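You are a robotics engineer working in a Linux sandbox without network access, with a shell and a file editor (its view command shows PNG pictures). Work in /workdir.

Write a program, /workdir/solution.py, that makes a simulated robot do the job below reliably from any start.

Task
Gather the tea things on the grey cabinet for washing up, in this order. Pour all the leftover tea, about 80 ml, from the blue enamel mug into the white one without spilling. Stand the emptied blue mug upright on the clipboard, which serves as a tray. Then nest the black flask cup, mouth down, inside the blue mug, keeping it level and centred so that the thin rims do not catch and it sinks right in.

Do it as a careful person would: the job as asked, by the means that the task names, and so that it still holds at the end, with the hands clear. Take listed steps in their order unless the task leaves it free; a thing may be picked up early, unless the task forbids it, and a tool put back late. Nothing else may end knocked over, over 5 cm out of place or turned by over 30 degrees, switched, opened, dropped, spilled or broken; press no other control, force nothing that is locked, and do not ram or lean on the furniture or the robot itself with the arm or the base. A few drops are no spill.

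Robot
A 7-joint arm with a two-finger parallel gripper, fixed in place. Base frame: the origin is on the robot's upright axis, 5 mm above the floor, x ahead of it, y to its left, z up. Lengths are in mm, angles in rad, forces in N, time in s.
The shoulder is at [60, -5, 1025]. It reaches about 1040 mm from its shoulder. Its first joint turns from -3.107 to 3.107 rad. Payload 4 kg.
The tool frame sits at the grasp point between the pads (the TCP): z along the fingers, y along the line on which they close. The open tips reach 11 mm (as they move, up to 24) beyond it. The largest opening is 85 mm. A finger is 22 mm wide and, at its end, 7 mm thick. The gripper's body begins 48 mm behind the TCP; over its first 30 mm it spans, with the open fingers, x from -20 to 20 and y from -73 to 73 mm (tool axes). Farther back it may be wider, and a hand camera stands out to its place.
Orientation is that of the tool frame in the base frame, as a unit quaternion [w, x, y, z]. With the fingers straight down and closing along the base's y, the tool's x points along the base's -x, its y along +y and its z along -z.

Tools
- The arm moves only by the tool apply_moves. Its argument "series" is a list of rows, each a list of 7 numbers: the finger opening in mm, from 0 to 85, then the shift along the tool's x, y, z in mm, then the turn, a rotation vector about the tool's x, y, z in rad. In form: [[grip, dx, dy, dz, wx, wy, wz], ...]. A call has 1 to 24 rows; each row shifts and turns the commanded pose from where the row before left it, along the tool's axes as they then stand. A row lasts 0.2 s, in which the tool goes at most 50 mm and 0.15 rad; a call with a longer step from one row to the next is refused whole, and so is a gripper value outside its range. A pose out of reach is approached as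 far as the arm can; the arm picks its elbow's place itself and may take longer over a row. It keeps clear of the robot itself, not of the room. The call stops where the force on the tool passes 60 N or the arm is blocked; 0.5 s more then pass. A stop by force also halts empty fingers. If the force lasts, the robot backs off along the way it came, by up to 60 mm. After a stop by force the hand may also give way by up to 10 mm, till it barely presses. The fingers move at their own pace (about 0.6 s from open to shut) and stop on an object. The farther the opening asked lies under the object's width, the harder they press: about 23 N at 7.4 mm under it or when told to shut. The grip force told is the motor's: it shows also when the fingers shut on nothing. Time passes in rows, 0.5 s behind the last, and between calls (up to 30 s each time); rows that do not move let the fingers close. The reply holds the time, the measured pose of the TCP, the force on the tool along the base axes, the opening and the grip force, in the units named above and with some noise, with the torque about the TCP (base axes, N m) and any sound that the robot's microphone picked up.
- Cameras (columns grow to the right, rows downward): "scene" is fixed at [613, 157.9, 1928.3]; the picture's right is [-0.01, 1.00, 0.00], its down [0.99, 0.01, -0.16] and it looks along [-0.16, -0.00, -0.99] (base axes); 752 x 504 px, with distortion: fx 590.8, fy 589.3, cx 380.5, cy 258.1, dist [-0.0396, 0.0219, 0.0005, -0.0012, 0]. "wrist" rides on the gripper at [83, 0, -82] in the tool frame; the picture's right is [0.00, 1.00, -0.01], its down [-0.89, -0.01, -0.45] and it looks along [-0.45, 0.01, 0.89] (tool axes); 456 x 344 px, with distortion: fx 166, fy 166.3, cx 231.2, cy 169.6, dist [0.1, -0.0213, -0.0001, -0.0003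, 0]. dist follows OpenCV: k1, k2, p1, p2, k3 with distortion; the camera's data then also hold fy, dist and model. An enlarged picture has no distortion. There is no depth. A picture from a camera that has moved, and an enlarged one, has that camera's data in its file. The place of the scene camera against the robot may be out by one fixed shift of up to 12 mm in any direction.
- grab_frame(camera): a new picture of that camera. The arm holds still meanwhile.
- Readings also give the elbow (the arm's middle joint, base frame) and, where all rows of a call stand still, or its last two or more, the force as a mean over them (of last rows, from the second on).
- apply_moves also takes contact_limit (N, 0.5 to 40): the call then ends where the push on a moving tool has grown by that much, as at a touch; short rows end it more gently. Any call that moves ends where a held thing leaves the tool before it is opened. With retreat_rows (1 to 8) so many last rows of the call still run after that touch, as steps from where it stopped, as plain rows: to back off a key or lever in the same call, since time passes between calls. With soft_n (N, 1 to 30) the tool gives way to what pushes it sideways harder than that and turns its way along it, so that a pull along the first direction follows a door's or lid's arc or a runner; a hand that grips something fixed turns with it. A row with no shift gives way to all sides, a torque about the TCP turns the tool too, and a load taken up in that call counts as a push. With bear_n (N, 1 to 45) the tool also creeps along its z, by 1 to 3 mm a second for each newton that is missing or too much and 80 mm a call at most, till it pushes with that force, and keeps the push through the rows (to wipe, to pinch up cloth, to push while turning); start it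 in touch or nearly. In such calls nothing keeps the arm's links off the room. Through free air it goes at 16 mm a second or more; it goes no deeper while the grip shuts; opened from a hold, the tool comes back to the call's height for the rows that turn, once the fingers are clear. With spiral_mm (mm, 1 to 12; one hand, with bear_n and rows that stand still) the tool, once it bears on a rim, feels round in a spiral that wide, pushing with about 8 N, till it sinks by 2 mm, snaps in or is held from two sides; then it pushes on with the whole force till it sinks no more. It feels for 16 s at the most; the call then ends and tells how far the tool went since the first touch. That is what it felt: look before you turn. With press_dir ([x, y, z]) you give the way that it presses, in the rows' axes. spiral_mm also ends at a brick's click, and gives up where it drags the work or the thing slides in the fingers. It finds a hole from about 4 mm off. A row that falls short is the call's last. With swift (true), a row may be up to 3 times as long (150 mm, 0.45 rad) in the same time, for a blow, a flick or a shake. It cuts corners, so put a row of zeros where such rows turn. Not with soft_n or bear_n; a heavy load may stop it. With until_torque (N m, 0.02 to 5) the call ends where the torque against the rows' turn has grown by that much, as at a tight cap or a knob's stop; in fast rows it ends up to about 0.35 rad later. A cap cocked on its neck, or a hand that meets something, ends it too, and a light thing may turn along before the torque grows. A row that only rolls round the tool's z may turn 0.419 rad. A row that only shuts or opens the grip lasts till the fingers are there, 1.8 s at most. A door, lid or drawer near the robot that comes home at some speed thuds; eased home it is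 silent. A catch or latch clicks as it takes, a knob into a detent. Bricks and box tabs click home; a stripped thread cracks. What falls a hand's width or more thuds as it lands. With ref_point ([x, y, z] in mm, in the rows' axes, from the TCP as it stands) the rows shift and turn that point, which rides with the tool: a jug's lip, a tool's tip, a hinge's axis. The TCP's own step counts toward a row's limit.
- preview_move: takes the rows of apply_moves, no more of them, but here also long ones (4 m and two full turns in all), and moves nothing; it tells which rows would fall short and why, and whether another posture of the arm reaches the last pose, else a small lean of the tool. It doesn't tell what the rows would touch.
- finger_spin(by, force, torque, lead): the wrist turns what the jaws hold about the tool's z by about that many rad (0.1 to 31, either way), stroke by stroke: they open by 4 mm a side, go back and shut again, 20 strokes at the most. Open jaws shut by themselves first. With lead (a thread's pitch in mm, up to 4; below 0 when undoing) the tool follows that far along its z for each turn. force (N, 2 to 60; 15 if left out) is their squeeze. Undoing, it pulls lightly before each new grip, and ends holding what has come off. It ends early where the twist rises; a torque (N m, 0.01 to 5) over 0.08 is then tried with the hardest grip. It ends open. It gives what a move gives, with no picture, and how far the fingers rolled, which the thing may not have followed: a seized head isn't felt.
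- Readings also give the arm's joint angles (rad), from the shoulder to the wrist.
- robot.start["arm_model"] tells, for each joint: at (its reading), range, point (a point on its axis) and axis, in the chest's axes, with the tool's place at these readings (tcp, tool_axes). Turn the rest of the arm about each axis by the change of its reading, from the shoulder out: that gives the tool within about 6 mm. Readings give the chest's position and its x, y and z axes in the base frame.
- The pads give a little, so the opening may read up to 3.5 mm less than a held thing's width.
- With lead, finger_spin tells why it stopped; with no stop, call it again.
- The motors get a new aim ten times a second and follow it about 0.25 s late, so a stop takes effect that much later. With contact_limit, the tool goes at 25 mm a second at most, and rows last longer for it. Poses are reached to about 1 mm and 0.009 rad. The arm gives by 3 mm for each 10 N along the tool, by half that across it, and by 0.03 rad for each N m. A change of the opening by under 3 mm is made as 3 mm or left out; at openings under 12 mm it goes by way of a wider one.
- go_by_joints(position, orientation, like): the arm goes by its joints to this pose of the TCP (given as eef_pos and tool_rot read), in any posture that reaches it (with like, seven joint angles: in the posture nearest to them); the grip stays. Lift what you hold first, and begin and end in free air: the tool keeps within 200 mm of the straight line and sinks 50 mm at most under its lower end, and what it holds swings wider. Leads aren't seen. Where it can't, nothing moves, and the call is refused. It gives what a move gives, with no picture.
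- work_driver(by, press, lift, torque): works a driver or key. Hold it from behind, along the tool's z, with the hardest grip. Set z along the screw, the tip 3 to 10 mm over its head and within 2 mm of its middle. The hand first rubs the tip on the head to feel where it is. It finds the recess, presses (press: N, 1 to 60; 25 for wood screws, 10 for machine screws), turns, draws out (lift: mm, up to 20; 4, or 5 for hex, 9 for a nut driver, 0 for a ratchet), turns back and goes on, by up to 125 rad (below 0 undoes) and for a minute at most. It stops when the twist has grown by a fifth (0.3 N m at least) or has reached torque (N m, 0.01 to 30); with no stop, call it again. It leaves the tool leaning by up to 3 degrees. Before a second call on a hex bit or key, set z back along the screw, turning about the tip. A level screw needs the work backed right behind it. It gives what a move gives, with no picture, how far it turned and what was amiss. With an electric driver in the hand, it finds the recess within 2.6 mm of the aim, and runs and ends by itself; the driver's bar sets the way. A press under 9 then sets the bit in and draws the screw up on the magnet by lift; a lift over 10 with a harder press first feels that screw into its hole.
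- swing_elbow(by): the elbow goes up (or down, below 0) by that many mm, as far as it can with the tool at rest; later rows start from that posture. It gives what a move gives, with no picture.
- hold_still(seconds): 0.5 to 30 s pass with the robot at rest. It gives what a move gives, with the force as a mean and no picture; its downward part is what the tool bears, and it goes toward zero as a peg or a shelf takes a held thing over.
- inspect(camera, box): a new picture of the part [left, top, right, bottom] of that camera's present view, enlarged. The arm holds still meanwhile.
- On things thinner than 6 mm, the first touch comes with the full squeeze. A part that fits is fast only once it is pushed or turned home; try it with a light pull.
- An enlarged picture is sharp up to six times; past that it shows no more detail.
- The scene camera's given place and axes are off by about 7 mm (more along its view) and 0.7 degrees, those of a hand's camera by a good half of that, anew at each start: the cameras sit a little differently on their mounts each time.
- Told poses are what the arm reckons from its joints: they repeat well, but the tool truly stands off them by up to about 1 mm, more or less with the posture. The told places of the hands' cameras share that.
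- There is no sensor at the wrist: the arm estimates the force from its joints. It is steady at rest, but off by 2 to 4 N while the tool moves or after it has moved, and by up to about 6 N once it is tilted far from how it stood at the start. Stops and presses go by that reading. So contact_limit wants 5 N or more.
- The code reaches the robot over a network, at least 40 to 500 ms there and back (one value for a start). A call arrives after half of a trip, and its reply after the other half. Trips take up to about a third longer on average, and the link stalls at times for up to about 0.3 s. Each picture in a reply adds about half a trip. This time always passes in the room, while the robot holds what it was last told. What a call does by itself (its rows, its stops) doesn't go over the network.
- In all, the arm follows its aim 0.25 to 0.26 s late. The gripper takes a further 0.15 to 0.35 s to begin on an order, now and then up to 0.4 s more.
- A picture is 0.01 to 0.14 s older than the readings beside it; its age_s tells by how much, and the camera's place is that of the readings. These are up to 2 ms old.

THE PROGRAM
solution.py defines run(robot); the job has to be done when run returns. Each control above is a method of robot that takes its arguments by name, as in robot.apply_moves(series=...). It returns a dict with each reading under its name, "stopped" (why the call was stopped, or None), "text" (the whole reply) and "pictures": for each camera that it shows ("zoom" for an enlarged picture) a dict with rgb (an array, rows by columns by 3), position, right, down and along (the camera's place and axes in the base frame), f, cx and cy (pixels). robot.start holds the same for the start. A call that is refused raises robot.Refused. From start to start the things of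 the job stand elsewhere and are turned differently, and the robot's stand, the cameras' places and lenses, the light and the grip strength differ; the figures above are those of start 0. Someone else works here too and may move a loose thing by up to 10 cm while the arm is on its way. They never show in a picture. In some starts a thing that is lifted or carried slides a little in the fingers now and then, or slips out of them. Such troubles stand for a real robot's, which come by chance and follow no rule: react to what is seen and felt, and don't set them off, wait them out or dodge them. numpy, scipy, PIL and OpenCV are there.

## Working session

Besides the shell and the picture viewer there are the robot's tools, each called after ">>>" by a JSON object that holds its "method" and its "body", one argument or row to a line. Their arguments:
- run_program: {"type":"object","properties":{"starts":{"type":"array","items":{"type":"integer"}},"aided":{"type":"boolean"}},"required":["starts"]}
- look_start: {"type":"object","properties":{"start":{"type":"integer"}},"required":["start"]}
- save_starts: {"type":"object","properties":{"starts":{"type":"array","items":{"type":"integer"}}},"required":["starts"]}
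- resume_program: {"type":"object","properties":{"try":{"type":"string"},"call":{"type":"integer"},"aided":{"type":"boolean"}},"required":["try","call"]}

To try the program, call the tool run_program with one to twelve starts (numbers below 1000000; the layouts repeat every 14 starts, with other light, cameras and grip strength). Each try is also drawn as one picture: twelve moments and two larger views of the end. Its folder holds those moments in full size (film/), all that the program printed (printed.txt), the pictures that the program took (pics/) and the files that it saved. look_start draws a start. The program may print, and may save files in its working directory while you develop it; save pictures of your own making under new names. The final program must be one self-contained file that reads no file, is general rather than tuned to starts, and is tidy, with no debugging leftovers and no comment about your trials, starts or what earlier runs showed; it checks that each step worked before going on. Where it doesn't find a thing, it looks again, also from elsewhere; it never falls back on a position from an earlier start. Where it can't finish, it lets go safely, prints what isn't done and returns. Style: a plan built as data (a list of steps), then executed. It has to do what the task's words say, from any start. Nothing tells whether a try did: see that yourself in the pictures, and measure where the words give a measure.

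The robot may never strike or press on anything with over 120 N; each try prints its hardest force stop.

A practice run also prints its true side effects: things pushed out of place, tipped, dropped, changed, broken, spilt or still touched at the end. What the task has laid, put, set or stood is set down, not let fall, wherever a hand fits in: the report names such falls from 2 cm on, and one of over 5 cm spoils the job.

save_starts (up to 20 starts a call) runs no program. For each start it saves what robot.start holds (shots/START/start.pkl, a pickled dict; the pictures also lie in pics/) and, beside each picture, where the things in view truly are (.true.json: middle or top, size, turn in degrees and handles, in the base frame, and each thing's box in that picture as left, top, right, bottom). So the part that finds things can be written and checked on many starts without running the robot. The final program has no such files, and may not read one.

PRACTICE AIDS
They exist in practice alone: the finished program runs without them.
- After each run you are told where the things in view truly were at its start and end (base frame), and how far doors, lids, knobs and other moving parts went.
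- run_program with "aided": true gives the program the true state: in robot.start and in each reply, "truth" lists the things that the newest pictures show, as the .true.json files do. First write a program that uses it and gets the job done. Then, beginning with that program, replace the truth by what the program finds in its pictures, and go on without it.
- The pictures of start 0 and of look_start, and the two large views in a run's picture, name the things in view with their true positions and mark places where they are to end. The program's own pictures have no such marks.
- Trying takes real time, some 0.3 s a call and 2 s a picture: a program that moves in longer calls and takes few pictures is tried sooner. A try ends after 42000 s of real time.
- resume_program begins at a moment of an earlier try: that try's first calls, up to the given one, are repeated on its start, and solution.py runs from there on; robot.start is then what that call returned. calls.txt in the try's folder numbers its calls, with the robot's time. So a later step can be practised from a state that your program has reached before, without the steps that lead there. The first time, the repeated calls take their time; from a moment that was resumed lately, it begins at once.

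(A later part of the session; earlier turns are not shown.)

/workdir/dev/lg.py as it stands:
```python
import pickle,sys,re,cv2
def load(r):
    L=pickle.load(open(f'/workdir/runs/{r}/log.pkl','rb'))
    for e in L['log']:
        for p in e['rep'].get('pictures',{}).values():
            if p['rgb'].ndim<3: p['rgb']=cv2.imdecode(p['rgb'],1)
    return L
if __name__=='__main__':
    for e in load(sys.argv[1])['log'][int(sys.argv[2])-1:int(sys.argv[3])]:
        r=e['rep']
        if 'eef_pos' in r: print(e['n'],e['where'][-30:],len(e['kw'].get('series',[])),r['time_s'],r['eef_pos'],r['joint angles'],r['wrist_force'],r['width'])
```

>>> {"method": "run_program", "body": {
  "starts": [0,1,2,3,4,5],
  "aided": true
}}

```text
start 0: the program ran to its end; ended at 241 s after 112 calls; force stops 0; side effects: none; picture: runs/011_start0/film.png
truly, at the start (base frame, mm): enamel mug middle [502.0, 57.0, 935.0], turned 122.0 degrees; enamel mug middle [683.0, 9.0, 935.0], turned 147.0 degrees; clipboard middle [462.0, 396.0, 905.0], turned -25.0 degrees; flask cup middle [635.0, 223.0, 928.0], turned -171.0 degrees
truly, at the end (base frame, mm): enamel mug middle [454.0, 400.0, 940.0], turned 95.0 degrees; enamel mug middle [683.0, 9.0, 935.0], turned 147.0 degrees; clipboard middle [462.0, 397.0, 905.0], turned -25.0 degrees; flask cup middle [456.0, 385.0, 937.0], turned -140.0 degrees
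The tea is poured, and the cup is nested in the blue mug on the clipboard.
cpu 60
[38 79s] TRUTH blue mug [502.0, 57.0, 935.0] 122.0 -> [504.0, 56.0, 937.0] 118.0 tilt 2 tcp [480.8, 23.8, 966.7]
[105 231s] TRUTH blue mug [457.0, 404.0, 940.0] 100.0 -> [455.0, 400.0, 940.0] 96.0 tilt 0 tcp [456.3, 386.6, 996.6]
[106 233s] TRUTH cup [457.0, 386.0, 955.0] -140.0 -> [456.0, 385.0, 937.0] -140.0 tilt 0 tcp [456.3, 386.6, 996.6]

start 1: the program ran to its end; ended at 226 s after 110 calls; force stops 0; side effects: none; picture: runs/011_start1/film.png
truly, at the start (base frame, mm): enamel mug middle [632.0, 68.0, 941.0], turned 29.0 degrees; enamel mug middle [734.0, -40.0, 941.0], turned -36.0 degrees; clipboard middle [494.0, 346.0, 910.0], turned -109.0 degrees; flask cup middle [751.0, 170.0, 934.0], turned 125.0 degrees
truly, at the end (base frame, mm): enamel mug middle [508.0, 352.0, 945.0], turned 4.0 degrees; enamel mug middle [734.0, -40.0, 941.0], turned -36.0 degrees; clipboard middle [494.0, 346.0, 910.0], turned -109.0 degrees; flask cup middle [493.0, 351.0, 942.0], turned -176.0 degrees
Could not find the things on the cabinet: the blue mug is not in view
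The tea is poured, and the cup is nested in the blue mug on the clipboard.
cpu 62
[45 84s] TRUTH blue mug [632.0, 68.0, 941.0] 29.0 -> [631.0, 70.0, 942.0] 31.0 tilt 3 tcp [583.9, 51.9, 972.8]
[103 218s] TRUTH blue mug [508.0, 350.0, 945.0] 0.0 -> [510.0, 353.0, 946.0] 4.0 tilt 1 tcp [495.0, 350.4, 1003.0]
[104 219s] TRUTH cup [496.0, 352.0, 960.0] -174.0 -> [493.0, 351.0, 942.0] -176.0 tilt 0 tcp [494.8, 350.3, 1002.9]

start 2: the program ran to its end; ended at 312 s after 171 calls; force stops 0; side effects: none; picture: runs/011_start2/film.png
truly, at the start (base frame, mm): enamel mug middle [372.0, 158.0, 939.0], turned 0.0 degrees; enamel mug middle [579.0, 128.0, 939.0], turned -142.0 degrees; clipboard middle [317.0, 389.0, 909.0], turned 120.0 degrees; flask cup middle [552.0, 297.0, 933.0], turned 144.0 degrees
truly, at the end (base frame, mm): enamel mug middle [326.0, 404.0, 944.0], turned 52.0 degrees; enamel mug middle [579.0, 128.0, 939.0], turned -142.0 degrees; clipboard middle [317.0, 389.0, 909.0], turned 120.0 degrees; flask cup middle [317.0, 393.0, 941.0], turned 154.0 degrees
Could not stand the blue mug on the clipboard: there is no clear way within reach
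Could not stand the blue mug on the clipboard: the hand camera does not see the blue mug standing
Could not nest the cup in the blue mug: the cup does not sit right in the hand
The tea is poured, and the cup is nested in the blue mug on the clipboard.
cpu 79
[37 65s] TRUTH blue mug [372.0, 158.0, 939.0] 0.0 -> [370.0, 162.0, 940.0] 4.0 tilt 1 tcp [330.1, 133.5, 967.9]
[73 150s] TRUTH blue mug [676.0, 31.0, 939.0] -8.0 -> [588.0, 5.0, 939.0] -7.0 tilt 0 tcp [659.5, 18.7, 1037.7]
[99 194s] TRUTH blue mug [588.0, 5.0, 939.0] -7.0 -> [586.0, 8.0, 940.0] -4.0 tilt 1 tcp [543.1, -15.5, 968.3]
[165 305s] TRUTH cup [317.0, 392.0, 960.0] 155.0 -> [317.0, 393.0, 941.0] 154.0 tilt 0 tcp [319.7, 390.2, 1001.1]

start 3: the program ran to its end; ended at 165 s after 97 calls; force stops 0; side effects: none; picture: runs/011_start3/film.png
truly, at the start (base frame, mm): enamel mug middle [485.0, 129.0, 949.0], turned 132.0 degrees; enamel mug middle [616.0, -85.0, 949.0], turned -72.0 degrees; clipboard middle [306.0, 339.0, 918.0], turned -142.0 degrees; flask cup middle [583.0, 193.0, 942.0], turned 146.0 degrees
truly, at the end (base frame, mm): enamel mug middle [290.0, 348.0, 953.0], turned 150.0 degrees; enamel mug middle [616.0, -85.0, 949.0], turned -72.0 degrees; clipboard middle [306.0, 339.0, 918.0], turned -142.0 degrees; flask cup middle [583.0, 193.0, 942.0], turned 146.0 degrees
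Could not nest the cup in the blue mug: there is no clear way within reach
Could not get clear: the arm fell short of its aim
Could not nest the cup in the blue mug: there is no clear way within reach
Could not get clear: the arm fell short of its aim
Could not nest the cup in the blue mug: there is no clear way within reach
Could not get clear: the arm fell short of its aim
Could not nest the cup in the blue mug: there is no clear way within reach
Could not get clear: the arm fell short of its aim
Could not nest the cup in the blue mug: there is no clear way within reach
Could not get clear: the arm fell short of its aim
Not done: nest the cup in the blue mug; see that the cup sits right in
cpu 51
[39 67s] TRUTH blue mug [485.0, 129.0, 949.0] 132.0 -> [484.0, 127.0, 951.0] 132.0 tilt 3 tcp [459.3, 120.2, 981.4]

start 4: the program ran to its end; ended at 308 s after 187 calls; force stops 0; side effects: none; picture: runs/011_start4/film.png
truly, at the start (base frame, mm): enamel mug middle [481.0, 222.0, 937.0], turned -155.0 degrees; enamel mug middle [580.0, 23.0, 937.0], turned -64.0 degrees; clipboard middle [310.0, 397.0, 906.0], turned -64.0 degrees; flask cup middle [599.0, 349.0, 930.0], turned 123.0 degrees
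truly, at the end (base frame, mm): enamel mug middle [291.0, 400.0, 941.0], turned 160.0 degrees; enamel mug middle [580.0, 23.0, 937.0], turned -64.0 degrees; clipboard middle [310.0, 397.0, 906.0], turned -64.0 degrees; flask cup middle [580.0, 261.0, 934.0], turned 72.0 degrees
Could not align the scene camera: no mug is in view of both cameras
Could not nest the cup in the blue mug: the arm stopped in row 5: the held thing left the tool; the commanded pose is now the measured one
Could not nest the cup in the blue mug: the arm stopped in row 6: the held thing left the tool; the commanded pose is now the measured one
Could not nest the cup in the blue mug: the hand camera does not see the cup standing
Could not nest the cup in the blue mug: the hand camera does not see the cup standing
Could not nest the cup in the blue mug: the hand camera does not see the cup standing
Not done: nest the cup in the blue mug; see that the cup sits right in
cpu 90
[87 175s] TRUTH blue mug [290.0, 402.0, 943.0] 162.0 -> [291.0, 400.0, 941.0] 160.0 tilt 0 tcp [268.0, 381.0, 975.8]

start 5: the program ran to its end; ended at 362 s after 234 calls; force stops 0; side effects: none; picture: runs/011_start5/film.png
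truly, at the start (base frame, mm): enamel mug middle [481.0, 211.0, 931.0], turned 180.0 degrees; enamel mug middle [594.0, 125.0, 931.0], turned -146.0 degrees; clipboard middle [491.0, 501.0, 900.0], turned -125.0 degrees; flask cup middle [675.0, 375.0, 924.0], turned 106.0 degrees
truly, at the end (base frame, mm): enamel mug middle [467.0, 516.0, 935.0], turned -176.0 degrees; enamel mug middle [594.0, 125.0, 931.0], turned -146.0 degrees; clipboard middle [491.0, 501.0, 900.0], turned -125.0 degrees; flask cup middle [412.0, 317.0, 924.0], turned 121.0 degrees
Could not nest the cup in the blue mug: there is no clear way within reach
Could not nest the cup in the blue mug: there is no clear way within reach
Could not nest the cup in the blue mug: there is no clear way within reach
Could not nest the cup in the blue mug: there is no clear way within reach
Could not nest the cup in the blue mug: there is no clear way within reach
Not done: nest the cup in the blue mug; see that the cup sits right in
cpu 92
[95 166s] TRUTH blue mug [471.0, 506.0, 935.0] -176.0 -> [468.0, 508.0, 935.0] -177.0 tilt 0 tcp [481.2, 506.3, 1035.4]
[104 195s] TRUTH blue mug [469.0, 508.0, 935.0] -177.0 -> [470.0, 511.0, 935.0] -176.0 tilt 0 tcp [479.3, 506.7, 1043.2]
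[105 196s] TRUTH blue mug [470.0, 511.0, 935.0] -176.0 -> [467.0, 513.0, 958.0] -176.0 tilt 0 tcp [477.5, 507.5, 1065.9]
[106 198s] TRUTH blue mug [467.0, 513.0, 958.0] -176.0 -> [467.0, 516.0, 935.0] -176.0 tilt 0 tcp [443.4, 439.7, 1069.3]
```

```bash
cd /workdir; sed -n '/^\[8[0-9] /,$p' runs/011_start0/notes.txt | cut -c1-170; echo ======; sed -n '/^\[6[0-9] /,$p' runs/011_start2/notes.txt | cut -c1-170
```

```text
[80 175s]   > stand_on_clipboard/set_down/rise/follow stopped in row 12: the force on the tool changed by as much as was asked; the commanded pose now lies on the r [422.
[84 180s] sight blue mug wrist 0.92  [458.3 390.4 980.6] err [-0.2  0.7  0.6]
[86 184s] sight cup wrist 0.88  [634.4 223.4 962.3] err [-0.6  0.4  0.3]
[88 186s] sight cup wrist 0.93  [633.9 224.  961.4] err [-1.1  1.  -0.6]
[89 186s] sight blue mug wrist 0.16 NO [444.9 392.1 966.2] err [-13.7   2.3 -13.8]
[90 186s] sight blue mug scene 0.94  [459.1 393.5 975.9] err [ 0.6  3.8 -4.1]
[90 186s] sight white mug wrist out of view
[91 186s] sight white mug scene 0.97  [697.    1.  974.2] err [ 1.8 -0.1 -0.8]
[94 194s] sight cup wrist 0.97  [634.  224.1 962.1] err [-1.   1.1  0.1]
[97 199s] load 0.95  [0.1 1.  7. ] lean 0.4 tilt 0.5 w 68.8 23.0 q3 0.274
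[100 207s] sight blue mug wrist 0.90  [458.7 389.3 980. ] err [ 0.2 -0.4 -0. ]
[101 207s] load 1.01  [0.  0.8 7.7] lean 0.2 tilt 0.2 w 68.8 22.8 q3 0.154
[104 216s]   > nest/follow stopped in row 7: TOUCH [459.8, 390.2, 1050.3] [0.1, 0.2, -0.2]
[105 231s] TRUTH blue mug [457.0, 404.0, 940.0] 100.0 -> [455.0, 400.0, 940.0] 96.0 tilt 0 tcp [456.3, 386.6, 996.6]
[105 231s]   > nest/feel_in the tool went since the first touch: [-3.5, -3.6, -53.6] [456.3, 386.6, 996.6] [-0.5, 0.2, 2.2]
[105 231s]   > nest/feel_in stopped in row 2: it sank and bears again, or is held from two sides; the commanded pose is now the measured o [456.3, 386.6, 996.6] [-0.5, 0.
[106 233s] TRUTH cup [457.0, 386.0, 955.0] -140.0 -> [456.0, 385.0, 937.0] -140.0 tilt 0 tcp [456.3, 386.6, 996.6]
[110 238s] sight blue mug wrist 0.98  [455.6 385.7 980.1] err [0.3 0.2 0.1]
[110 238s] cup top 0.96 [-0.   0.3  3.1]
[112 238s] paper 0.80 [458.1 391.2 900.1] 155 [231. 319.] [462.0, 397.0, 905.0]
[112 238s] PRINT The tea is poured, and the cup is nested in the blue mug on the clipboard.
======
[61 128s] sight cup wrist out of view
[62 128s] sight cup scene 0.87  [555.1 301.1 959.5] err [ 3.1  4.1 -6.5]
[64 128s] paper 0.81 [320.9 393.5 902.1] 120 [235.2 324.8] [317.0, 389.0, 909.0]
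[64 128s] PRINT Could not stand the blue mug on the clipboard: there is no clear way within reach
[67 138s]   > recover/set_down/rise/follow stopped in row 12: the force on the tool changed by as much as was asked; the commanded pose now lies on the r [628.5, 13.2, 96
[73 150s] TRUTH blue mug [676.0, 31.0, 939.0] -8.0 -> [588.0, 5.0, 939.0] -7.0 tilt 0 tcp [659.5, 18.7, 1037.7]
[74 150s] sight blue mug wrist 0.12 NO [671.1  43.1 976.2] err [97.5 36.3 -2.8]
[76 150s] sight blue mug wrist 0.84  [572.    6.  978.2] err [-1.6 -0.8 -0.8]
[76 150s]    handle (-10 0.17) (22 0.13) true -7.0 REJECTED
[76 150s] sight blue mug wrist out of view
[77 150s] sight blue mug wrist 0.13 NO [636.1 -49.4 986.5] err [ 62.5 -56.2   7.5]
[78 150s] sight blue mug scene 0.20 NO [656.9  28.3 982.4] err [83.3 21.5  3.4]
[80 150s] sight blue mug scene 0.66  [575.    5.9 978.3] err [ 1.4 -0.8 -0.7]
[80 150s]    handle (-24 0.11) (-4 0.05) true -7.0 REJECTED
[81 150s] sight blue mug scene 0.34 NO [330.5 545.  980.3] err [-243.2  538.3    1.3]
[82 150s] sight blue mug scene 0.22 NO [564.6 -74.5 973.1] err [ -9.1 -81.3  -5.9]
[82 150s] PRINT Could not stand the blue mug on the clipboard: the hand camera does not see the blue mug standing
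[88 173s] sight blue mug wrist 0.20 NO [653.1  32.4 975.7] err [79.4 25.7 -3.3]
[90 173s] sight blue mug wrist 0.80  [571.4   6.5 977.6] err [-2.2 -0.3 -1.4]
[90 173s]    handle (-8 0.65) true -7.0 
[92 185s] elbow by 17 q3 -0.57 -> -0.24
[93 185s] sight blue mug wrist 0.85  [572.9   6.7 978.3] err [-0.7 -0.1 -0.7]
[94 185s] sight white mug wrist 0.69  [591.1 138.1 977.6] err [ 0.7  1.2 -1.4]
[94 185s] sight cup wrist out of view
[95 185s] sight cup scene 0.88  [554.8 300.8 960.3] err [ 2.8  3.8 -5.7]
[98 192s] sight blue mug wrist 0.91  [572.7   6.5 978.7] err [-0.9 -0.3 -0.3]
[99 194s] TRUTH blue mug [588.0, 5.0, 939.0] -7.0 -> [586.0, 8.0, 940.0] -4.0 tilt 1 tcp [543.1, -15.5, 968.3]
[101 196s] load 0.88  [ 6.  38.4 -7.4] lean 29.8 tilt 4.5 w 9.2 20.9 q3 -0.216
[101 196s] sight cup wrist out of view
[102 196s] sight cup scene 0.87  [554.8 300.8 960.2] err [ 2.8  3.8 -5.8]
[104 196s] paper 0.80 [320.9 393.5 902.1] 120 [235.2 324.8] [317.0, 389.0, 909.0]
[107 210s] elbow by 16 q3 -0.59 -> -0.26
[109 210s] paper 0.63 [318.3 392.  902.1] 120 [226.8 313.2] [317.0, 389.0, 909.0]
[110 210s] load 0.91  [ 5.4 38.6 -8.1] lean 27.4 tilt 2.5 w 8.8 21.3 q3 -0.264
[112 217s]   > stand_on_clipboard/set_down/rise/follow stopped in row 11: the force on the tool changed by as much as was asked; the commanded pose now lies on the r [319
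[116 222s] sight blue mug wrist 0.89  [317.9 392.2 982.4] err [ 0.2 -0.7 -1.6]
[118 228s] sight cup wrist 0.81  [551.9 296.2 965.3] err [-0.1 -0.8 -0.7]
[118 228s]    cup? cup rim 0.23 
[120 231s] sight cup wrist 0.84  [550.3 296.4 963. ] err [-1.7 -0.6 -3. ]
[120 231s] sight blue mug wrist out of view
[121 231s] sight blue mug scene 0.42 NO [316.3 392.8 984. ] err [-1.4 -0.  -0. ]
[123 231s] sight blue mug wrist 0.16 NO [509.1 364.6 989. ] err [191.4 -28.3   5. ]
[124 231s] sight blue mug wrist 0.19 NO [460.  442.3 967.8] err [142.4  49.4 -16.2]
[125 231s] sight blue mug wrist 0.19 NO [584.1 401.1 981.5] err [266.5   8.2  -2.5]
[127 231s] sight blue mug scene 0.25 NO [334.3 549.1 969.3] err [ 16.6 156.2 -14.7]
[128 231s] sight blue mug scene 0.22 NO [823.2 -20.5 979.1] err [ 505.5 -413.4   -4.9]
[129 231s] sight blue mug scene 0.25 NO [875.4 153.1 978. ] err [ 557.8 -239.7   -6. ]
[130 231s] sight white mug wrist 0.47 NO [590.8 136.7 978.7] err [ 0.4 -0.2 -0.3]
[131 231s] sight white mug scene 0.91  [592.4 137.2 980.3] err [2.  0.3 1.3]
[134 246s] sight cup wrist 0.82  [551.5 296.5 964.8] err [-0.5 -0.5 -1.2]
[137 251s] load 0.53 NO [ 0. -0.  6.] lean 0.0 tilt 0.2 w 72.0 0.1 q3 0.319
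[137 251s] PRINT Could not nest the cup in the blue mug: the cup does not sit right in the hand
[145 266s] sight cup wrist 0.92  [550.7 301.4 965.2] err [-0.3 -0.6 -0.8]
[147 268s] sight cup wrist 0.88  [551.8 301.3 964.1] err [ 0.8 -0.7 -1.9]
[147 268s] sight blue mug wrist out of view
[148 268s] sight blue mug scene 0.74  [316.2 393.2 983.4] err [-1.4  0.3 -0.6]
[149 268s] sight white mug wrist 0.46 NO [591.8 133.9 978.1] err [ 1.3 -3.1 -0.9]
[150 268s] sight white mug scene 0.91  [592.4 137.2 980.3] err [2.  0.3 1.3]
[153 275s] sight cup wrist 0.90  [551.5 301.5 964.6] err [ 0.5 -0.5 -1.4]
[156 279s] load 0.93  [1.2 0.9 7.4] lean 1.3 tilt 1.8 w 70.8 20.6 q3 0.012
[159 285s] sight blue mug wrist 0.89  [317.5 391.8 982.4] err [-0.2 -1.1 -1.6]
[160 285s] load 0.96  [0.8 1.1 7.2] lean 1.3 tilt 1.1 w 70.8 20.4 q3 -0.08
[163 293s]   > nest/follow stopped in row 6: TOUCH [318.5, 390.9, 1053.6] [1.1, 0.0, 1.1]
[164 304s]   > nest/feel_in the tool went since the first touch: [1.1, -0.6, -52.0] [319.7, 390.4, 1001.5] [-0.6, 1.1, 3.0]
[164 304s]   > nest/feel_in stopped in row 2: it sank and bears again, or is held from two sides; the commanded pose is now the measured o [319.7, 390.4, 1001.5] [-0.6, 1
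[165 305s] TRUTH cup [317.0, 392.0, 960.0] 155.0 -> [317.0, 393.0, 941.0] 154.0 tilt 0 tcp [319.7, 390.2, 1001.1]
[169 310s] sight blue mug wrist 0.98  [316.5 391.8 982.3] err [-0.5 -0.8 -1.7]
[169 310s] cup top 1.00 [0.4 0.7 3. ]
[171 310s] paper 0.78 [325.8 393.8 902.1] 121 [226.8 313.2] [317.0, 389.0, 909.0]
[171 310s] PRINT The tea is poured, and the cup is nested in the blue mug on the clipboard.
```

```bash
cd /workdir && sed -n '/^\[7[0-9] /,$p' runs/011_start3/notes.txt | cut -c1-170; python3 dev/lg.py 011_start3 62 86; echo ======; sed -n '/^\[8[0-9] /,$p' runs/011_start4/notes.txt | cut -c1-170
```

```text
[71 121s] paper 0.63 [301.1 344.1 913. ] 38 [218.4 301.6] [306.0, 339.0, 918.0]
[75 134s] paper 0.67 [303.  341.7 913. ] 38 [218.4 301.6] [306.0, 339.0, 918.0]
[76 134s] load 0.97  [  6.  -38.   -7.2] lean 37.3 tilt 0.3 w 10.6 30.7 q3 0.12
[78 141s]   > stand_on_clipboard/set_down/rise/follow stopped in row 11: the force on the tool changed by as much as was asked; the commanded pose now lies on the r [266.
[82 145s] sight blue mug wrist 0.96  [302.8 341.3 993.5] err [0.3 0.6 0.5]
[82 145s] PRINT Could not nest the cup in the blue mug: there is no clear way within reach
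[85 151s]   > recover/step_back/rise/follow out of reach, approached as far as the arm can: row 4 (row 4: joint 6 at its end (1 is at the shoulder); short [267.4, 332.9, 
[85 151s] PRINT Could not get clear: the arm fell short of its aim
[85 151s] PRINT Could not nest the cup in the blue mug: there is no clear way within reach
[88 155s]   > recover/step_back/rise/follow out of reach, approached as far as the arm can: row 1 (row 1: joint 6 at its end (1 is at the shoulder); short [266.8, 333.4, 
[88 155s] PRINT Could not get clear: the arm fell short of its aim
[88 155s] PRINT Could not nest the cup in the blue mug: there is no clear way within reach
[91 158s]   > recover/step_back/rise/follow out of reach, approached as far as the arm can: row 1 (row 1: joint 6 at its end (1 is at the shoulder); short [267.3, 332.5, 
[91 158s] PRINT Could not get clear: the arm fell short of its aim
[91 158s] PRINT Could not nest the cup in the blue mug: there is no clear way within reach
[94 161s]   > recover/step_back/rise/follow out of reach, approached as far as the arm can: row 1 (row 1: joint 6 at its end (1 is at the shoulder); short [267.2, 332.7, 
[94 161s] PRINT Could not get clear: the arm fell short of its aim
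[94 161s] PRINT Could not nest the cup in the blue mug: there is no clear way within reach
[97 164s]   > recover/step_back/rise/follow out of reach, approached as far as the arm can: row 1 (row 1: joint 6 at its end (1 is at the shoulder); short [266.0, 332.1, 
[97 164s] PRINT Could not get clear: the arm fell short of its aim
[97 164s] PRINT Not done: nest the cup in the blue mug; see that the cup sits right in
62 pour/tip/follow 11 121.0 [574.6, 45.5, 1010.0] [0.618, 0.658, 0.342, 1.267, 0.424, 1.433, -2.028] [1.8, -0.7, -0.3] 10.6
72 clipboard/carry_over/go/follow 14 131.2 [413.6, 195.7, 1009.2] [1.038, 0.52, 0.257, 1.504, 0.407, 1.518, -2.353] [2.6, -1.2, -2.0] 10.6
73 clipboard/carry_over/go/follow 13 134.4 [264.4, 335.1, 1009.7] [1.367, 0.604, 0.12, 1.344, 0.314, 1.728, -2.618] [4.3, -0.2, -2.4] 10.6
77 clipboard/carry_over/go/follow 1 138.2 [267.2, 332.9, 1009.5] [1.361, 0.597, 0.122, 1.354, 0.318, 1.716, -2.618] [2.1, 0.6, -2.4] 10.6
78 clipboard/set_down/rise/follow 13 141.1 [266.7, 332.4, 982.5] [1.365, 0.621, 0.122, 1.403, 0.312, 1.646, -2.642] [1.8, 1.1, 1.5] 10.6
79 pboard/set_down/let_go/fingers 1 142.5 [266.7, 332.4, 982.5] [1.365, 0.621, 0.122, 1.403, 0.312, 1.646, -2.642] [1.8, 1.1, 1.3] 35.6
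80 rd/set_down/let_go/rise/follow 4 143.9 [266.8, 333.0, 1043.5] [1.368, 0.567, 0.133, 1.29, 0.325, 1.799, -2.583] [1.8, -0.3, -0.9] 35.6
81 pboard/set_down/let_go/fingers 1 145.3 [267.1, 333.1, 1042.8] [1.368, 0.569, 0.133, 1.292, 0.326, 1.798, -2.581] [2.0, -0.6, -0.5] 84.8
83 recover/wait 0 147.6 [267.1, 333.1, 1042.8] [1.368, 0.569, 0.133, 1.292, 0.326, 1.798, -2.581] [1.8, -0.5, -0.4] 84.8
84 recover/step_back/fingers 1 148.4 [267.1, 333.1, 1042.8] [1.368, 0.569, 0.133, 1.292, 0.326, 1.798, -2.581] [1.9, -0.3, -0.7] 84.8
85 recover/step_back/rise/follow 5 150.9 [267.4, 332.9, 1157.6] [1.705, 0.623, 0.902, 0.997, 0.105, 2.054, -2.121] [2.7, 0.3, -0.1] 84.8
86 recover/wait 0 152.6 [267.5, 332.9, 1157.6] [1.703, 0.623, 0.902, 0.997, 0.105, 2.054, -2.121] [2.7, 0.0, 0.0] 84.8
======
[80 158s] paper 0.81 [302.7 398.8 901.1] 115 [205.8 284.2] [310.0, 397.0, 906.0]
[83 166s] paper 0.73 [302.7 398.8 901.1] 115 [205.8 284.2] [310.0, 397.0, 906.0]
[84 166s] load 0.86  [  3.1 -39.5  -5.3] lean 19.9 tilt 2.7 w 7.5 22.9 q3 -0.218
[86 173s]   > stand_on_clipboard/set_down/rise/follow stopped in row 10: the force on the tool changed by as much as was asked; the commanded pose now lies on the r [268.
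[87 175s] TRUTH blue mug [290.0, 402.0, 943.0] 162.0 -> [291.0, 400.0, 941.0] 160.0 tilt 0 tcp [268.0, 381.0, 975.8]
[90 178s] sight blue mug wrist 0.92  [304.6 394.9 981.2] err [-0.1 -0.2  0.2]
[92 181s] sight cup wrist 0.82  [598.4 348.3 961.5] err [-0.6 -0.7 -1.5]
[94 184s] sight cup wrist 0.89  [599.1 348.8 963.5] err [ 0.1 -0.2  0.5]
[94 184s] sight blue mug wrist out of view
[95 184s] sight blue mug scene 0.97  [303.9 399.  984.4] err [-0.7  4.   3.4]
[95 184s] sight white mug wrist out of view
[96 184s] sight white mug scene 0.64 NO [572.3  35.3 976.4] err [-1.4 -0.7 -0.6]
[98 184s] sight white mug wrist 0.24 NO [507.5 386.  975.9] err [-66.1 349.9  -1.1]
[99 184s] sight white mug wrist 0.21 NO [432.2 404.1 976.1] err [-141.5  368.1   -0.9]
[100 184s] sight white mug wrist 0.09 NO [473.6 278.5 968.1] err [-100.1  242.5   -8.9]
[102 184s] sight white mug scene 0.64 NO [572.3  35.2 976. ] err [-1.3 -0.9 -1. ]
[103 184s] sight white mug scene 0.12 NO [235.2 527.9 972.1] err [-338.4  491.9   -4.9]
[104 184s] sight white mug scene 0.16 NO [158.1 347.8 978.7] err [-415.5  311.8    1.7]
[107 197s] sight cup wrist 0.87  [599.1 348.8 963.9] err [ 0.1 -0.2  0.9]
[110 202s] load 0.94  [0.2 0.  7.8] lean 0.2 tilt 0.3 w 68.4 22.5 q3 -0.387
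[111 206s]   > nest/go/follow stopped in row 5: the held thing left the tool; the commanded pose is now the measured one [520.8, 285.1, 1018.5] [-0.1, 0.6, -0.5]
[111 206s] PRINT Could not nest the cup in the blue mug: the arm stopped in row 5: the held thing left the tool; the commanded pose is now the measured one
[119 217s] sight cup wrist 0.15 NO [512.1 292.  970.2] err [-62.9 -28.    7.2]
[121 217s] sight cup wrist 0.77  [575.9 320.1 961.3] err [ 0.9  0.1 -1.7]
[121 217s]    cup? cup rim 0.10 
[123 223s] sight cup wrist 0.83  [575.  319.3 963.1] err [ 0.  -0.7  0.1]
[123 223s] sight blue mug wrist out of view
[124 223s] sight blue mug scene 0.97  [303.9 399.  984.4] err [-0.7  4.   3.4]
[124 223s] sight white mug wrist out of view
[125 223s] sight white mug scene 0.37 NO [571.2  40.6 984.8] err [-2.4  4.6  7.8]
[127 223s] sight white mug wrist 0.16 NO [503.6 128.7 971.1] err [-70.   92.7  -5.9]
[128 223s] sight white mug wrist 0.17 NO [532.  233.6 976.9] err [-41.6 197.5  -0.1]
[129 223s] sight white mug wrist 0.17 NO [638.6 159.3 976.8] err [ 64.9 123.3  -0.2]
[131 223s] sight white mug scene 0.17 NO [235.5 528.1 973.3] err [-338.1  492.    -3.7]
[132 223s] sight white mug scene 0.15 NO [157.3 346.4 973.9] err [-416.3  310.4   -3.1]
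[133 223s] sight white mug scene 0.19 NO [623.7 222.6 975.2] err [ 50.  186.6  -1.8]
[136 236s] sight cup wrist 0.87  [575.  319.2 964.5] err [ 0.  -0.8  1.5]
[139 241s] load 0.99  [-0.1  0.2  7.2] lean 0.7 tilt 0.9 w 69.2 22.4 q3 -0.524
[140 245s]   > nest/go/follow stopped in row 6: the held thing left the tool; the commanded pose is now the measured one [467.9, 251.3, 1029.0] [-0.3, 0.1, -0.2]
[140 245s] PRINT Could not nest the cup in the blue mug: the arm stopped in row 6: the held thing left the tool; the commanded pose is now the measured one
[148 260s] sight cup wrist 0.12 NO [463.9 265.3 977.1] err [-116.1    4.3   -8.9]
[150 260s] sight cup wrist 0.37 NO [587.1 259.  957.5] err [  7.1  -2.  -28.5]
[151 260s] sight cup wrist 0.30 NO [434.1 379.9 954.2] err [-145.9  118.9  -31.8]
[152 260s] sight cup wrist 0.12 NO [396.6 126.  950.8] err [-183.4 -135.   -35.2]
[153 260s] sight cup scene 0.37 NO [456.9 250.9 962.6] err [-123.1  -10.1  -23.4]
[155 260s] sight cup scene 0.57 NO [869.7  48.7 967.5] err [ 289.7 -212.3  -18.5]
[156 260s] sight cup scene 0.40 NO [1070.8   -8.8  964.4] err [ 490.8 -269.8  -21.6]
[157 260s] sight cup scene 0.44 NO [585.7 267.1 973.1] err [  5.7   6.1 -12.9]
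[157 260s] PRINT Could not nest the cup in the blue mug: the hand camera does not see the cup standing
[162 278s] sight cup wrist 0.13 NO [454.1 266.2 977.2] err [-125.9    5.2   -8.8]
[164 278s] sight cup wrist 0.35 NO [578.  255.7 966.1] err [ -2.   -5.3 -19.9]
[165 278s] sight cup wrist 0.29 NO [424.7 374.8 962.3] err [-155.3  113.8  -23.7]
[166 278s] sight cup wrist 0.29 NO [293.9 306.3 968.1] err [-286.1   45.3  -17.9]
[167 278s] sight cup scene 0.39 NO [462.2 261.9 959.8] err [-117.8    0.9  -26.2]
[169 278s] sight cup scene 0.47 NO [869.3  45.9 956.6] err [ 289.3 -215.1  -29.4]
[170 278s] sight cup scene 0.25 NO [1011.7   93.   962.3] err [ 431.7 -168.   -23.7]
[171 278s] sight cup scene 0.43 NO [506.3 197.3 970.8] err [-73.7 -63.7 -15.2]
[171 278s] PRINT Could not nest the cup in the blue mug: the hand camera does not see the cup standing
[176 296s] sight cup wrist 0.05 NO [480.6 255.  966.4] err [-99.4  -6.  -19.6]
[178 296s] sight cup wrist 0.30 NO [430.9 369.7 972. ] err [-149.1  108.7  -14. ]
[178 296s] sight cup wrist out of view
[179 296s] sight cup wrist 0.31 NO [299.8 312.6 966.5] err [-280.2   51.6  -19.5]
[180 296s] sight cup scene 0.34 NO [462.1 244.1 958.9] err [-117.9  -16.9  -27.1]
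[182 296s] sight cup scene 0.49 NO [871.7  45.4 953.4] err [ 291.7 -215.6  -32.6]
[183 296s] sight cup scene 0.49 NO [586.1 265.8 968.3] err [  6.1   4.8 -17.7]
[184 296s] sight cup scene 0.49 NO [460.8 133.1 970.5] err [-119.2 -127.9  -15.5]
[184 296s] PRINT Could not nest the cup in the blue mug: the hand camera does not see the cup standing
[187 308s] PRINT Not done: nest the cup in the blue mug; see that the cup sits right in
```

```bash
cd /workdir && sed -n '/^\[7[0-9] /,$p' runs/011_start5/notes.txt | cut -c1-170 | head -70; python3 dev/lg.py 011_start4 107 114;  python3 dev/lg.py 011_start4 136 143; python3 dev/lg.py 011_start2 132 140; python3 dev/lg.py 011_start5 90 108
```

```text
[71 128s]   > stand_on_clipboard/set_down/rise/follow stopped in row 12: the force on the tool changed by as much as was asked; the commanded pose now lies on the r [456.
[75 133s] sight blue mug wrist 0.96  [484.  505.9 975.2] err [-0.5 -0.1  0.2]
[77 136s] sight cup wrist 0.88  [675.6 374.9 958. ] err [ 0.6 -0.1  0. ]
[79 138s] sight cup wrist 0.88  [675.6 374.9 957.7] err [ 0.6 -0.1 -0.3]
[79 138s] sight blue mug wrist out of view
[80 138s] sight blue mug scene 0.86  [483.3 509.2 971.7] err [-1.2  3.2 -3.3]
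[80 138s] sight white mug wrist out of view
[81 138s] sight white mug scene 0.92  [607.8 133.1 970.8] err [ 1.8 -0.  -0.2]
[84 142s] sight cup wrist 0.92  [675.6 374.9 958.1] err [ 0.6 -0.1  0.1]
[87 147s] load 0.93  [-2.2  0.2  8.5] lean 12.8 tilt 1.2 w 68.8 22.7 q3 -0.29
[90 153s] sight blue mug wrist 0.92  [484.4 505.9 975.6] err [-0.1 -0.1  0.6]
[91 153s] load 0.99  [-1.3  0.   8.3] lean 13.7 tilt 0.7 w 68.8 22.3 q3 -0.408
[94 160s]   > nest/follow stopped in row 7: TOUCH [484.7, 505.9, 1047.1] [0.9, 0.1, 0.2]
[95 166s] TRUTH blue mug [471.0, 506.0, 935.0] -176.0 -> [468.0, 508.0, 935.0] -177.0 tilt 0 tcp [481.2, 506.3, 1035.4]
[95 166s]   > nest/feel_in the tool went since the first touch: [-3.6, 0.4, -11.6] [481.2, 506.3, 1035.4] [3.2, -0.1, 1.8]
[95 166s]   > nest/feel_in stopped in row 2: it sank and bears again, or is held from two sides; the commanded pose is now the measured o [481.2, 506.3, 1035.4] [3.2, -0.
[99 170s] sight blue mug wrist 0.87  [483.1 508.7 975.8] err [ 0.6 -0.1  0.8]
[100 170s] load 0.98  [-1.8 -0.   8.4] lean 11.3 tilt 2.4 w 68.8 22.9 q3 -0.396
[103 177s]   > nest/follow stopped in row 7: TOUCH [483.2, 509.1, 1047.4] [1.8, 0.0, 2.0]
[104 195s] TRUTH blue mug [469.0, 508.0, 935.0] -177.0 -> [470.0, 511.0, 935.0] -176.0 tilt 0 tcp [479.3, 506.7, 1043.2]
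[104 195s]   > nest/feel_in the tool went since the first touch: [-4.1, -2.5, -3.9] [479.3, 506.7, 1043.2] [2.7, -1.8, 6.4]
[105 196s] TRUTH blue mug [470.0, 511.0, 935.0] -176.0 -> [467.0, 513.0, 958.0] -176.0 tilt 0 tcp [477.5, 507.5, 1065.9]
[106 198s] TRUTH blue mug [467.0, 513.0, 958.0] -176.0 -> [467.0, 516.0, 935.0] -176.0 tilt 0 tcp [443.4, 439.7, 1069.3]
[108 199s] sight blue mug wrist 0.91  [481.4 516.9 975.7] err [-0.1 -0.1  0.7]
[108 199s]    handle (-174 0.43) true -176.0 
[109 199s] load 0.96  [-2.7  0.1  8.5] lean 4.1 tilt 7.5 w 68.8 22.7 q3 -0.372
[109 199s] PRINT Could not nest the cup in the blue mug: there is no clear way within reach
[112 209s]   > recover/set_down/rise/follow stopped in row 12: the force on the tool changed by as much as was asked; the commanded pose now lies on the r [411.1, 319.1, 
[119 222s] sight cup wrist 0.83  [410.6 317.6 958.5] err [-0.4 -0.4  0.5]
[121 224s] sight cup wrist 0.86  [411.  318.  957.1] err [ 0.   0.  -0.9]
[121 224s] sight blue mug wrist out of view
[122 224s] sight blue mug scene 0.42 NO [480.2 520.1 971.8] err [-1.2  3.  -3.2]
[124 224s] sight blue mug wrist 0.25 NO [556.1 157.7 964.2] err [  74.6 -359.3  -10.8]
[125 224s] sight blue mug wrist 0.14 NO [316.  206.8 958.9] err [-165.5 -310.2  -16.1]
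[126 224s] sight blue mug wrist 0.13 NO [470.4 402.7 963.2] err [ -11.1 -114.3  -11.8]
[128 224s] sight blue mug scene 0.13 NO [376.2 550.5 971.7] err [-105.2   33.5   -3.3]
[129 224s] sight blue mug scene 0.21 NO [265.2 430.8 960.1] err [-216.3  -86.3  -14.9]
[130 224s] sight blue mug scene 0.20 NO [408.8 381.8 972.3] err [ -72.6 -135.2   -2.7]
[131 224s] sight white mug wrist 0.17 NO [605.4 120.2 962.7] err [ -0.6 -12.9  -8.3]
[132 224s] sight white mug scene 0.92  [607.8 133.1 970.9] err [ 1.8 -0.  -0.1]
[135 236s] sight cup wrist 0.82  [411.5 318.2 957.5] err [ 0.5  0.2 -0.5]
[138 240s] load 0.95  [-0.1 -0.5  7.3] lean 0.2 tilt 0.4 w 69.2 23.2 q3 -0.449
[138 240s] PRINT Could not nest the cup in the blue mug: there is no clear way within reach
[141 247s]   > recover/set_down/rise/follow stopped in row 12: the force on the tool changed by as much as was asked; the commanded pose now lies on the r [410.9, 317.5, 
[148 258s] elbow by 15 q3 -0.58 -> -0.24
[149 258s] sight cup wrist 0.90  [410.8 317.8 957.7] err [-0.2 -0.2 -0.3]
[151 259s] sight cup wrist 0.93  [411.7 318.1 957.1] err [ 0.7  0.1 -0.9]
[152 259s] sight blue mug wrist 0.03 NO [492.2 511.3 970.1] err [10.7 -5.7 -4.9]
[153 259s] sight blue mug scene 0.43 NO [480.2 519.9 971.9] err [-1.3  2.9 -3.1]
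[155 259s] sight blue mug wrist 0.22 NO [601.1 417.1 962.9] err [119.7 -99.9 -12.1]
[156 259s] sight blue mug wrist 0.21 NO [542.3 154.2 964.5] err [  60.9 -362.8  -10.5]
[157 259s] sight blue mug wrist 0.18 NO [517.7 300.5 971.3] err [  36.2 -216.5   -3.7]
[159 259s] sight blue mug scene 0.16 NO [375.3 553.7 974.1] err [-106.1   36.6   -0.9]
[160 259s] sight blue mug scene 0.19 NO [417.1 397.  976.5] err [ -64.3 -120.     1.5]
[161 259s] sight blue mug scene 0.15 NO [327.3 494.4 970.8] err [-154.2  -22.6   -4.2]
[162 259s] sight white mug wrist 0.57 NO [602.5 138.4 974.5] err [-3.6  5.3  3.5]
[163 259s] sight white mug scene 0.92  [607.8 133.1 970.8] err [ 1.8 -0.  -0.2]
[166 271s] sight cup wrist 0.95  [411.3 317.9 958. ] err [ 0.3 -0.1 -0. ]
[169 275s] load 0.97  [-0.1  0.1  8.4] lean 0.9 tilt 0.7 w 68.0 22.7 q3 -0.216
[169 275s] PRINT Could not nest the cup in the blue mug: there is no clear way within reach
[172 282s]   > recover/set_down/rise/follow stopped in row 12: the force on the tool changed by as much as was asked; the commanded pose now lies on the r [411.3, 316.6, 
[179 294s] sight cup wrist 0.82  [409.1 315.9 957.8] err [-0.9 -0.1 -0.2]
[181 297s] sight cup wrist 0.90  [409.2 316.2 957.6] err [-0.8  0.2 -0.4]
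[182 297s] sight blue mug wrist 0.62 NO [480.9 524.  973.6] err [-0.5  6.9 -1.4]
[183 297s] sight blue mug scene 0.47 NO [480.1 519.6 972.4] err [-1.3  2.6 -2.6]
[185 297s] sight blue mug wrist 0.62 NO [481.1 524.2 973.5] err [-0.4  7.2 -1.5]
[186 297s] sight blue mug wrist 0.18 NO [268.4 428.7 962.8] err [-213.   -88.3  -12.2]
[187 297s] sight blue mug wrist 0.26 NO [489.4 449.1 965.5] err [  8.  -67.9  -9.5]
[189 297s] sight blue mug scene 0.22 NO [426.8 553.3 974.6] err [-54.6  36.3  -0.4]
[190 297s] sight blue mug scene 0.16 NO [407.1 403.9 969.2] err [ -74.4 -113.1   -5.8]
108 pick_up/fingers 1 199.8 [599.5, 348.7, 971.7] [0.454, 0.923, -0.393, 0.689, 0.309, 1.566, -0.442] [0.2, 0.3, 4.3] 68.4
109 pick_up/rise/follow 5 201.6 [598.8, 348.8, 998.3] [0.468, 0.922, -0.387, 0.606, 0.305, 1.649, -0.426] [0.8, 0.2, -0.4] 68.4
111 nest/go/follow 15 205.7 [520.8, 285.1, 1018.5] [0.298, 0.635, -0.506, 1.127, 0.295, 1.447, -0.119] [-0.1, 0.6, -0.5] 16.9
112 recover/wait 0 207.4 [520.9, 284.9, 1018.4] [0.3, 0.635, -0.504, 1.127, 0.295, 1.447, -0.12] [0.6, 0.7, 0.1] 0.0
113 recover/let_go/fingers 1 209.1 [520.9, 284.9, 1018.5] [0.3, 0.635, -0.504, 1.127, 0.295, 1.447, -0.12] [0.6, 0.7, 0.2] 85.3
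114 recover/let_go/rise/follow 4 210.7 [520.7, 285.2, 1078.1] [0.326, 0.62, -0.499, 0.956, 0.284, 1.625, -0.094] [0.7, 0.4, 0.5] 85.3
137 pick_up/fingers 1 239.5 [575.4, 320.2, 971.7] [0.349, 0.833, -0.525, 0.918, 0.382, 1.471, 0.81] [1.6, 0.6, 4.3] 69.2
138 pick_up/rise/follow 5 241.2 [574.8, 319.5, 997.2] [0.36, 0.82, -0.524, 0.855, 0.377, 1.541, 0.824] [1.4, 0.1, -1.5] 69.2
140 nest/go/follow 13 245.3 [467.9, 251.3, 1029.0] [0.171, 0.492, -0.62, 1.36, 0.281, 1.374, 0.897] [-0.3, 0.1, -0.2] 0.0
141 recover/wait 0 247.1 [467.8, 251.5, 1029.2] [0.171, 0.492, -0.62, 1.36, 0.283, 1.374, 0.897] [-0.3, 0.2, 0.1] 0.0
142 recover/let_go/fingers 1 248.8 [467.8, 251.5, 1029.2] [0.171, 0.492, -0.62, 1.36, 0.283, 1.374, 0.897] [-0.3, 0.2, 0.1] 85.3
143 recover/let_go/rise/follow 4 250.3 [467.6, 251.8, 1089.2] [0.188, 0.468, -0.623, 1.199, 0.265, 1.55, 0.922] [1.1, 1.6, -0.5] 85.3
132 pick_up/fingers 1 242.9 [551.2, 296.5, 1015.4] [0.691, 0.675, 0.328, 1.007, -0.204, 1.489, -0.148] [0.8, 0.9, -0.4] 85.2
133 pick_up/follow 10 245.7 [550.6, 296.6, 968.4] [0.696, 0.695, 0.318, 1.121, -0.208, 1.356, -0.147] [0.0, 0.1, 1.7] 85.2
135 pick_up/fingers 1 248.8 [550.4, 296.2, 969.2] [0.698, 0.695, 0.318, 1.119, -0.206, 1.36, -0.147] [0.3, 1.7, -0.4] 72.0
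136 pick_up/rise/follow 5 250.6 [550.4, 296.5, 997.4] [0.693, 0.681, 0.319, 1.054, -0.199, 1.436, -0.157] [-0.4, 0.0, -1.9] 72.0
138 recover/wait 0 254.3 [550.5, 296.6, 997.4] [0.693, 0.679, 0.319, 1.056, -0.199, 1.435, -0.157] [-0.3, 1.1, -0.8] 0.0
139 recover/let_go/fingers 1 256.0 [550.5, 296.6, 997.4] [0.693, 0.679, 0.319, 1.056, -0.199, 1.435, -0.157] [-0.5, 1.0, -0.7] 85.2
140 recover/let_go/rise/follow 4 257.5 [550.2, 296.5, 1057.0] [0.675, 0.667, 0.316, 0.885, -0.192, 1.614, -0.175] [-0.5, 1.1, -1.8] 85.2
92 nest/follow 8 157.4 [483.9, 505.3, 1056.2] [0.71, 0.737, -0.372, 0.812, 0.23, 1.389, 0.072] [1.7, 0.4, 0.9] 68.8
93 nest/wait 0 158.4 [483.8, 505.5, 1056.1] [0.71, 0.738, -0.372, 0.81, 0.23, 1.389, 0.072] [1.2, 0.3, 0.9] 68.8
94 nest/follow 13 160.4 [484.7, 505.9, 1047.1] [0.705, 0.731, -0.37, 0.853, 0.232, 1.344, 0.066] [0.9, 0.1, 0.2] 68.8
95 nest/feel_in 2 165.5 [481.2, 506.3, 1035.4] [0.709, 0.733, -0.367, 0.887, 0.232, 1.318, 0.058] [3.2, -0.1, 1.8] 68.8
96 nest/rise/follow 6 167.3 [480.5, 506.6, 1069.3] [0.724, 0.733, -0.363, 0.777, 0.229, 1.426, 0.07] [1.5, -0.8, 0.7] 68.8
97 nest/go/follow 4 168.7 [444.2, 435.4, 1068.4] [0.6, 0.515, -0.398, 1.168, 0.178, 1.253, 0.084] [2.7, 1.8, 0.6] 68.8
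98 nest/wait 0 169.7 [444.3, 435.7, 1068.1] [0.6, 0.518, -0.396, 1.166, 0.178, 1.257, 0.084] [2.3, 1.7, 0.6] 68.8
101 nest/follow 9 174.3 [482.6, 509.4, 1057.6] [0.74, 0.778, -0.351, 0.716, 0.227, 1.475, 0.075] [0.0, 0.1, 0.2] 68.8
102 nest/wait 0 175.4 [482.3, 509.3, 1057.6] [0.74, 0.778, -0.353, 0.714, 0.227, 1.477, 0.075] [0.2, 0.4, 0.0] 68.8
103 nest/follow 13 177.4 [483.2, 509.1, 1047.4] [0.735, 0.777, -0.351, 0.75, 0.227, 1.442, 0.073] [1.8, 0.0, 2.0] 68.8
104 nest/feel_in 2 194.6 [479.3, 506.7, 1043.2] [0.738, 0.757, -0.344, 0.801, 0.232, 1.407, 0.077] [2.7, -1.8, 6.4] 68.8
105 nest/rise/follow 5 196.2 [477.5, 507.5, 1065.9] [0.749, 0.764, -0.344, 0.714, 0.223, 1.491, 0.086] [1.1, -0.5, -0.6] 68.8
106 nest/go/follow 4 197.6 [443.4, 439.7, 1069.3] [0.635, 0.546, -0.374, 1.103, 0.18, 1.321, 0.084] [2.0, 1.6, -0.9] 68.8
107 nest/wait 0 198.6 [443.5, 439.6, 1069.0] [0.637, 0.548, -0.372, 1.101, 0.18, 1.323, 0.084] [1.9, 0.2, -0.4] 68.8
```

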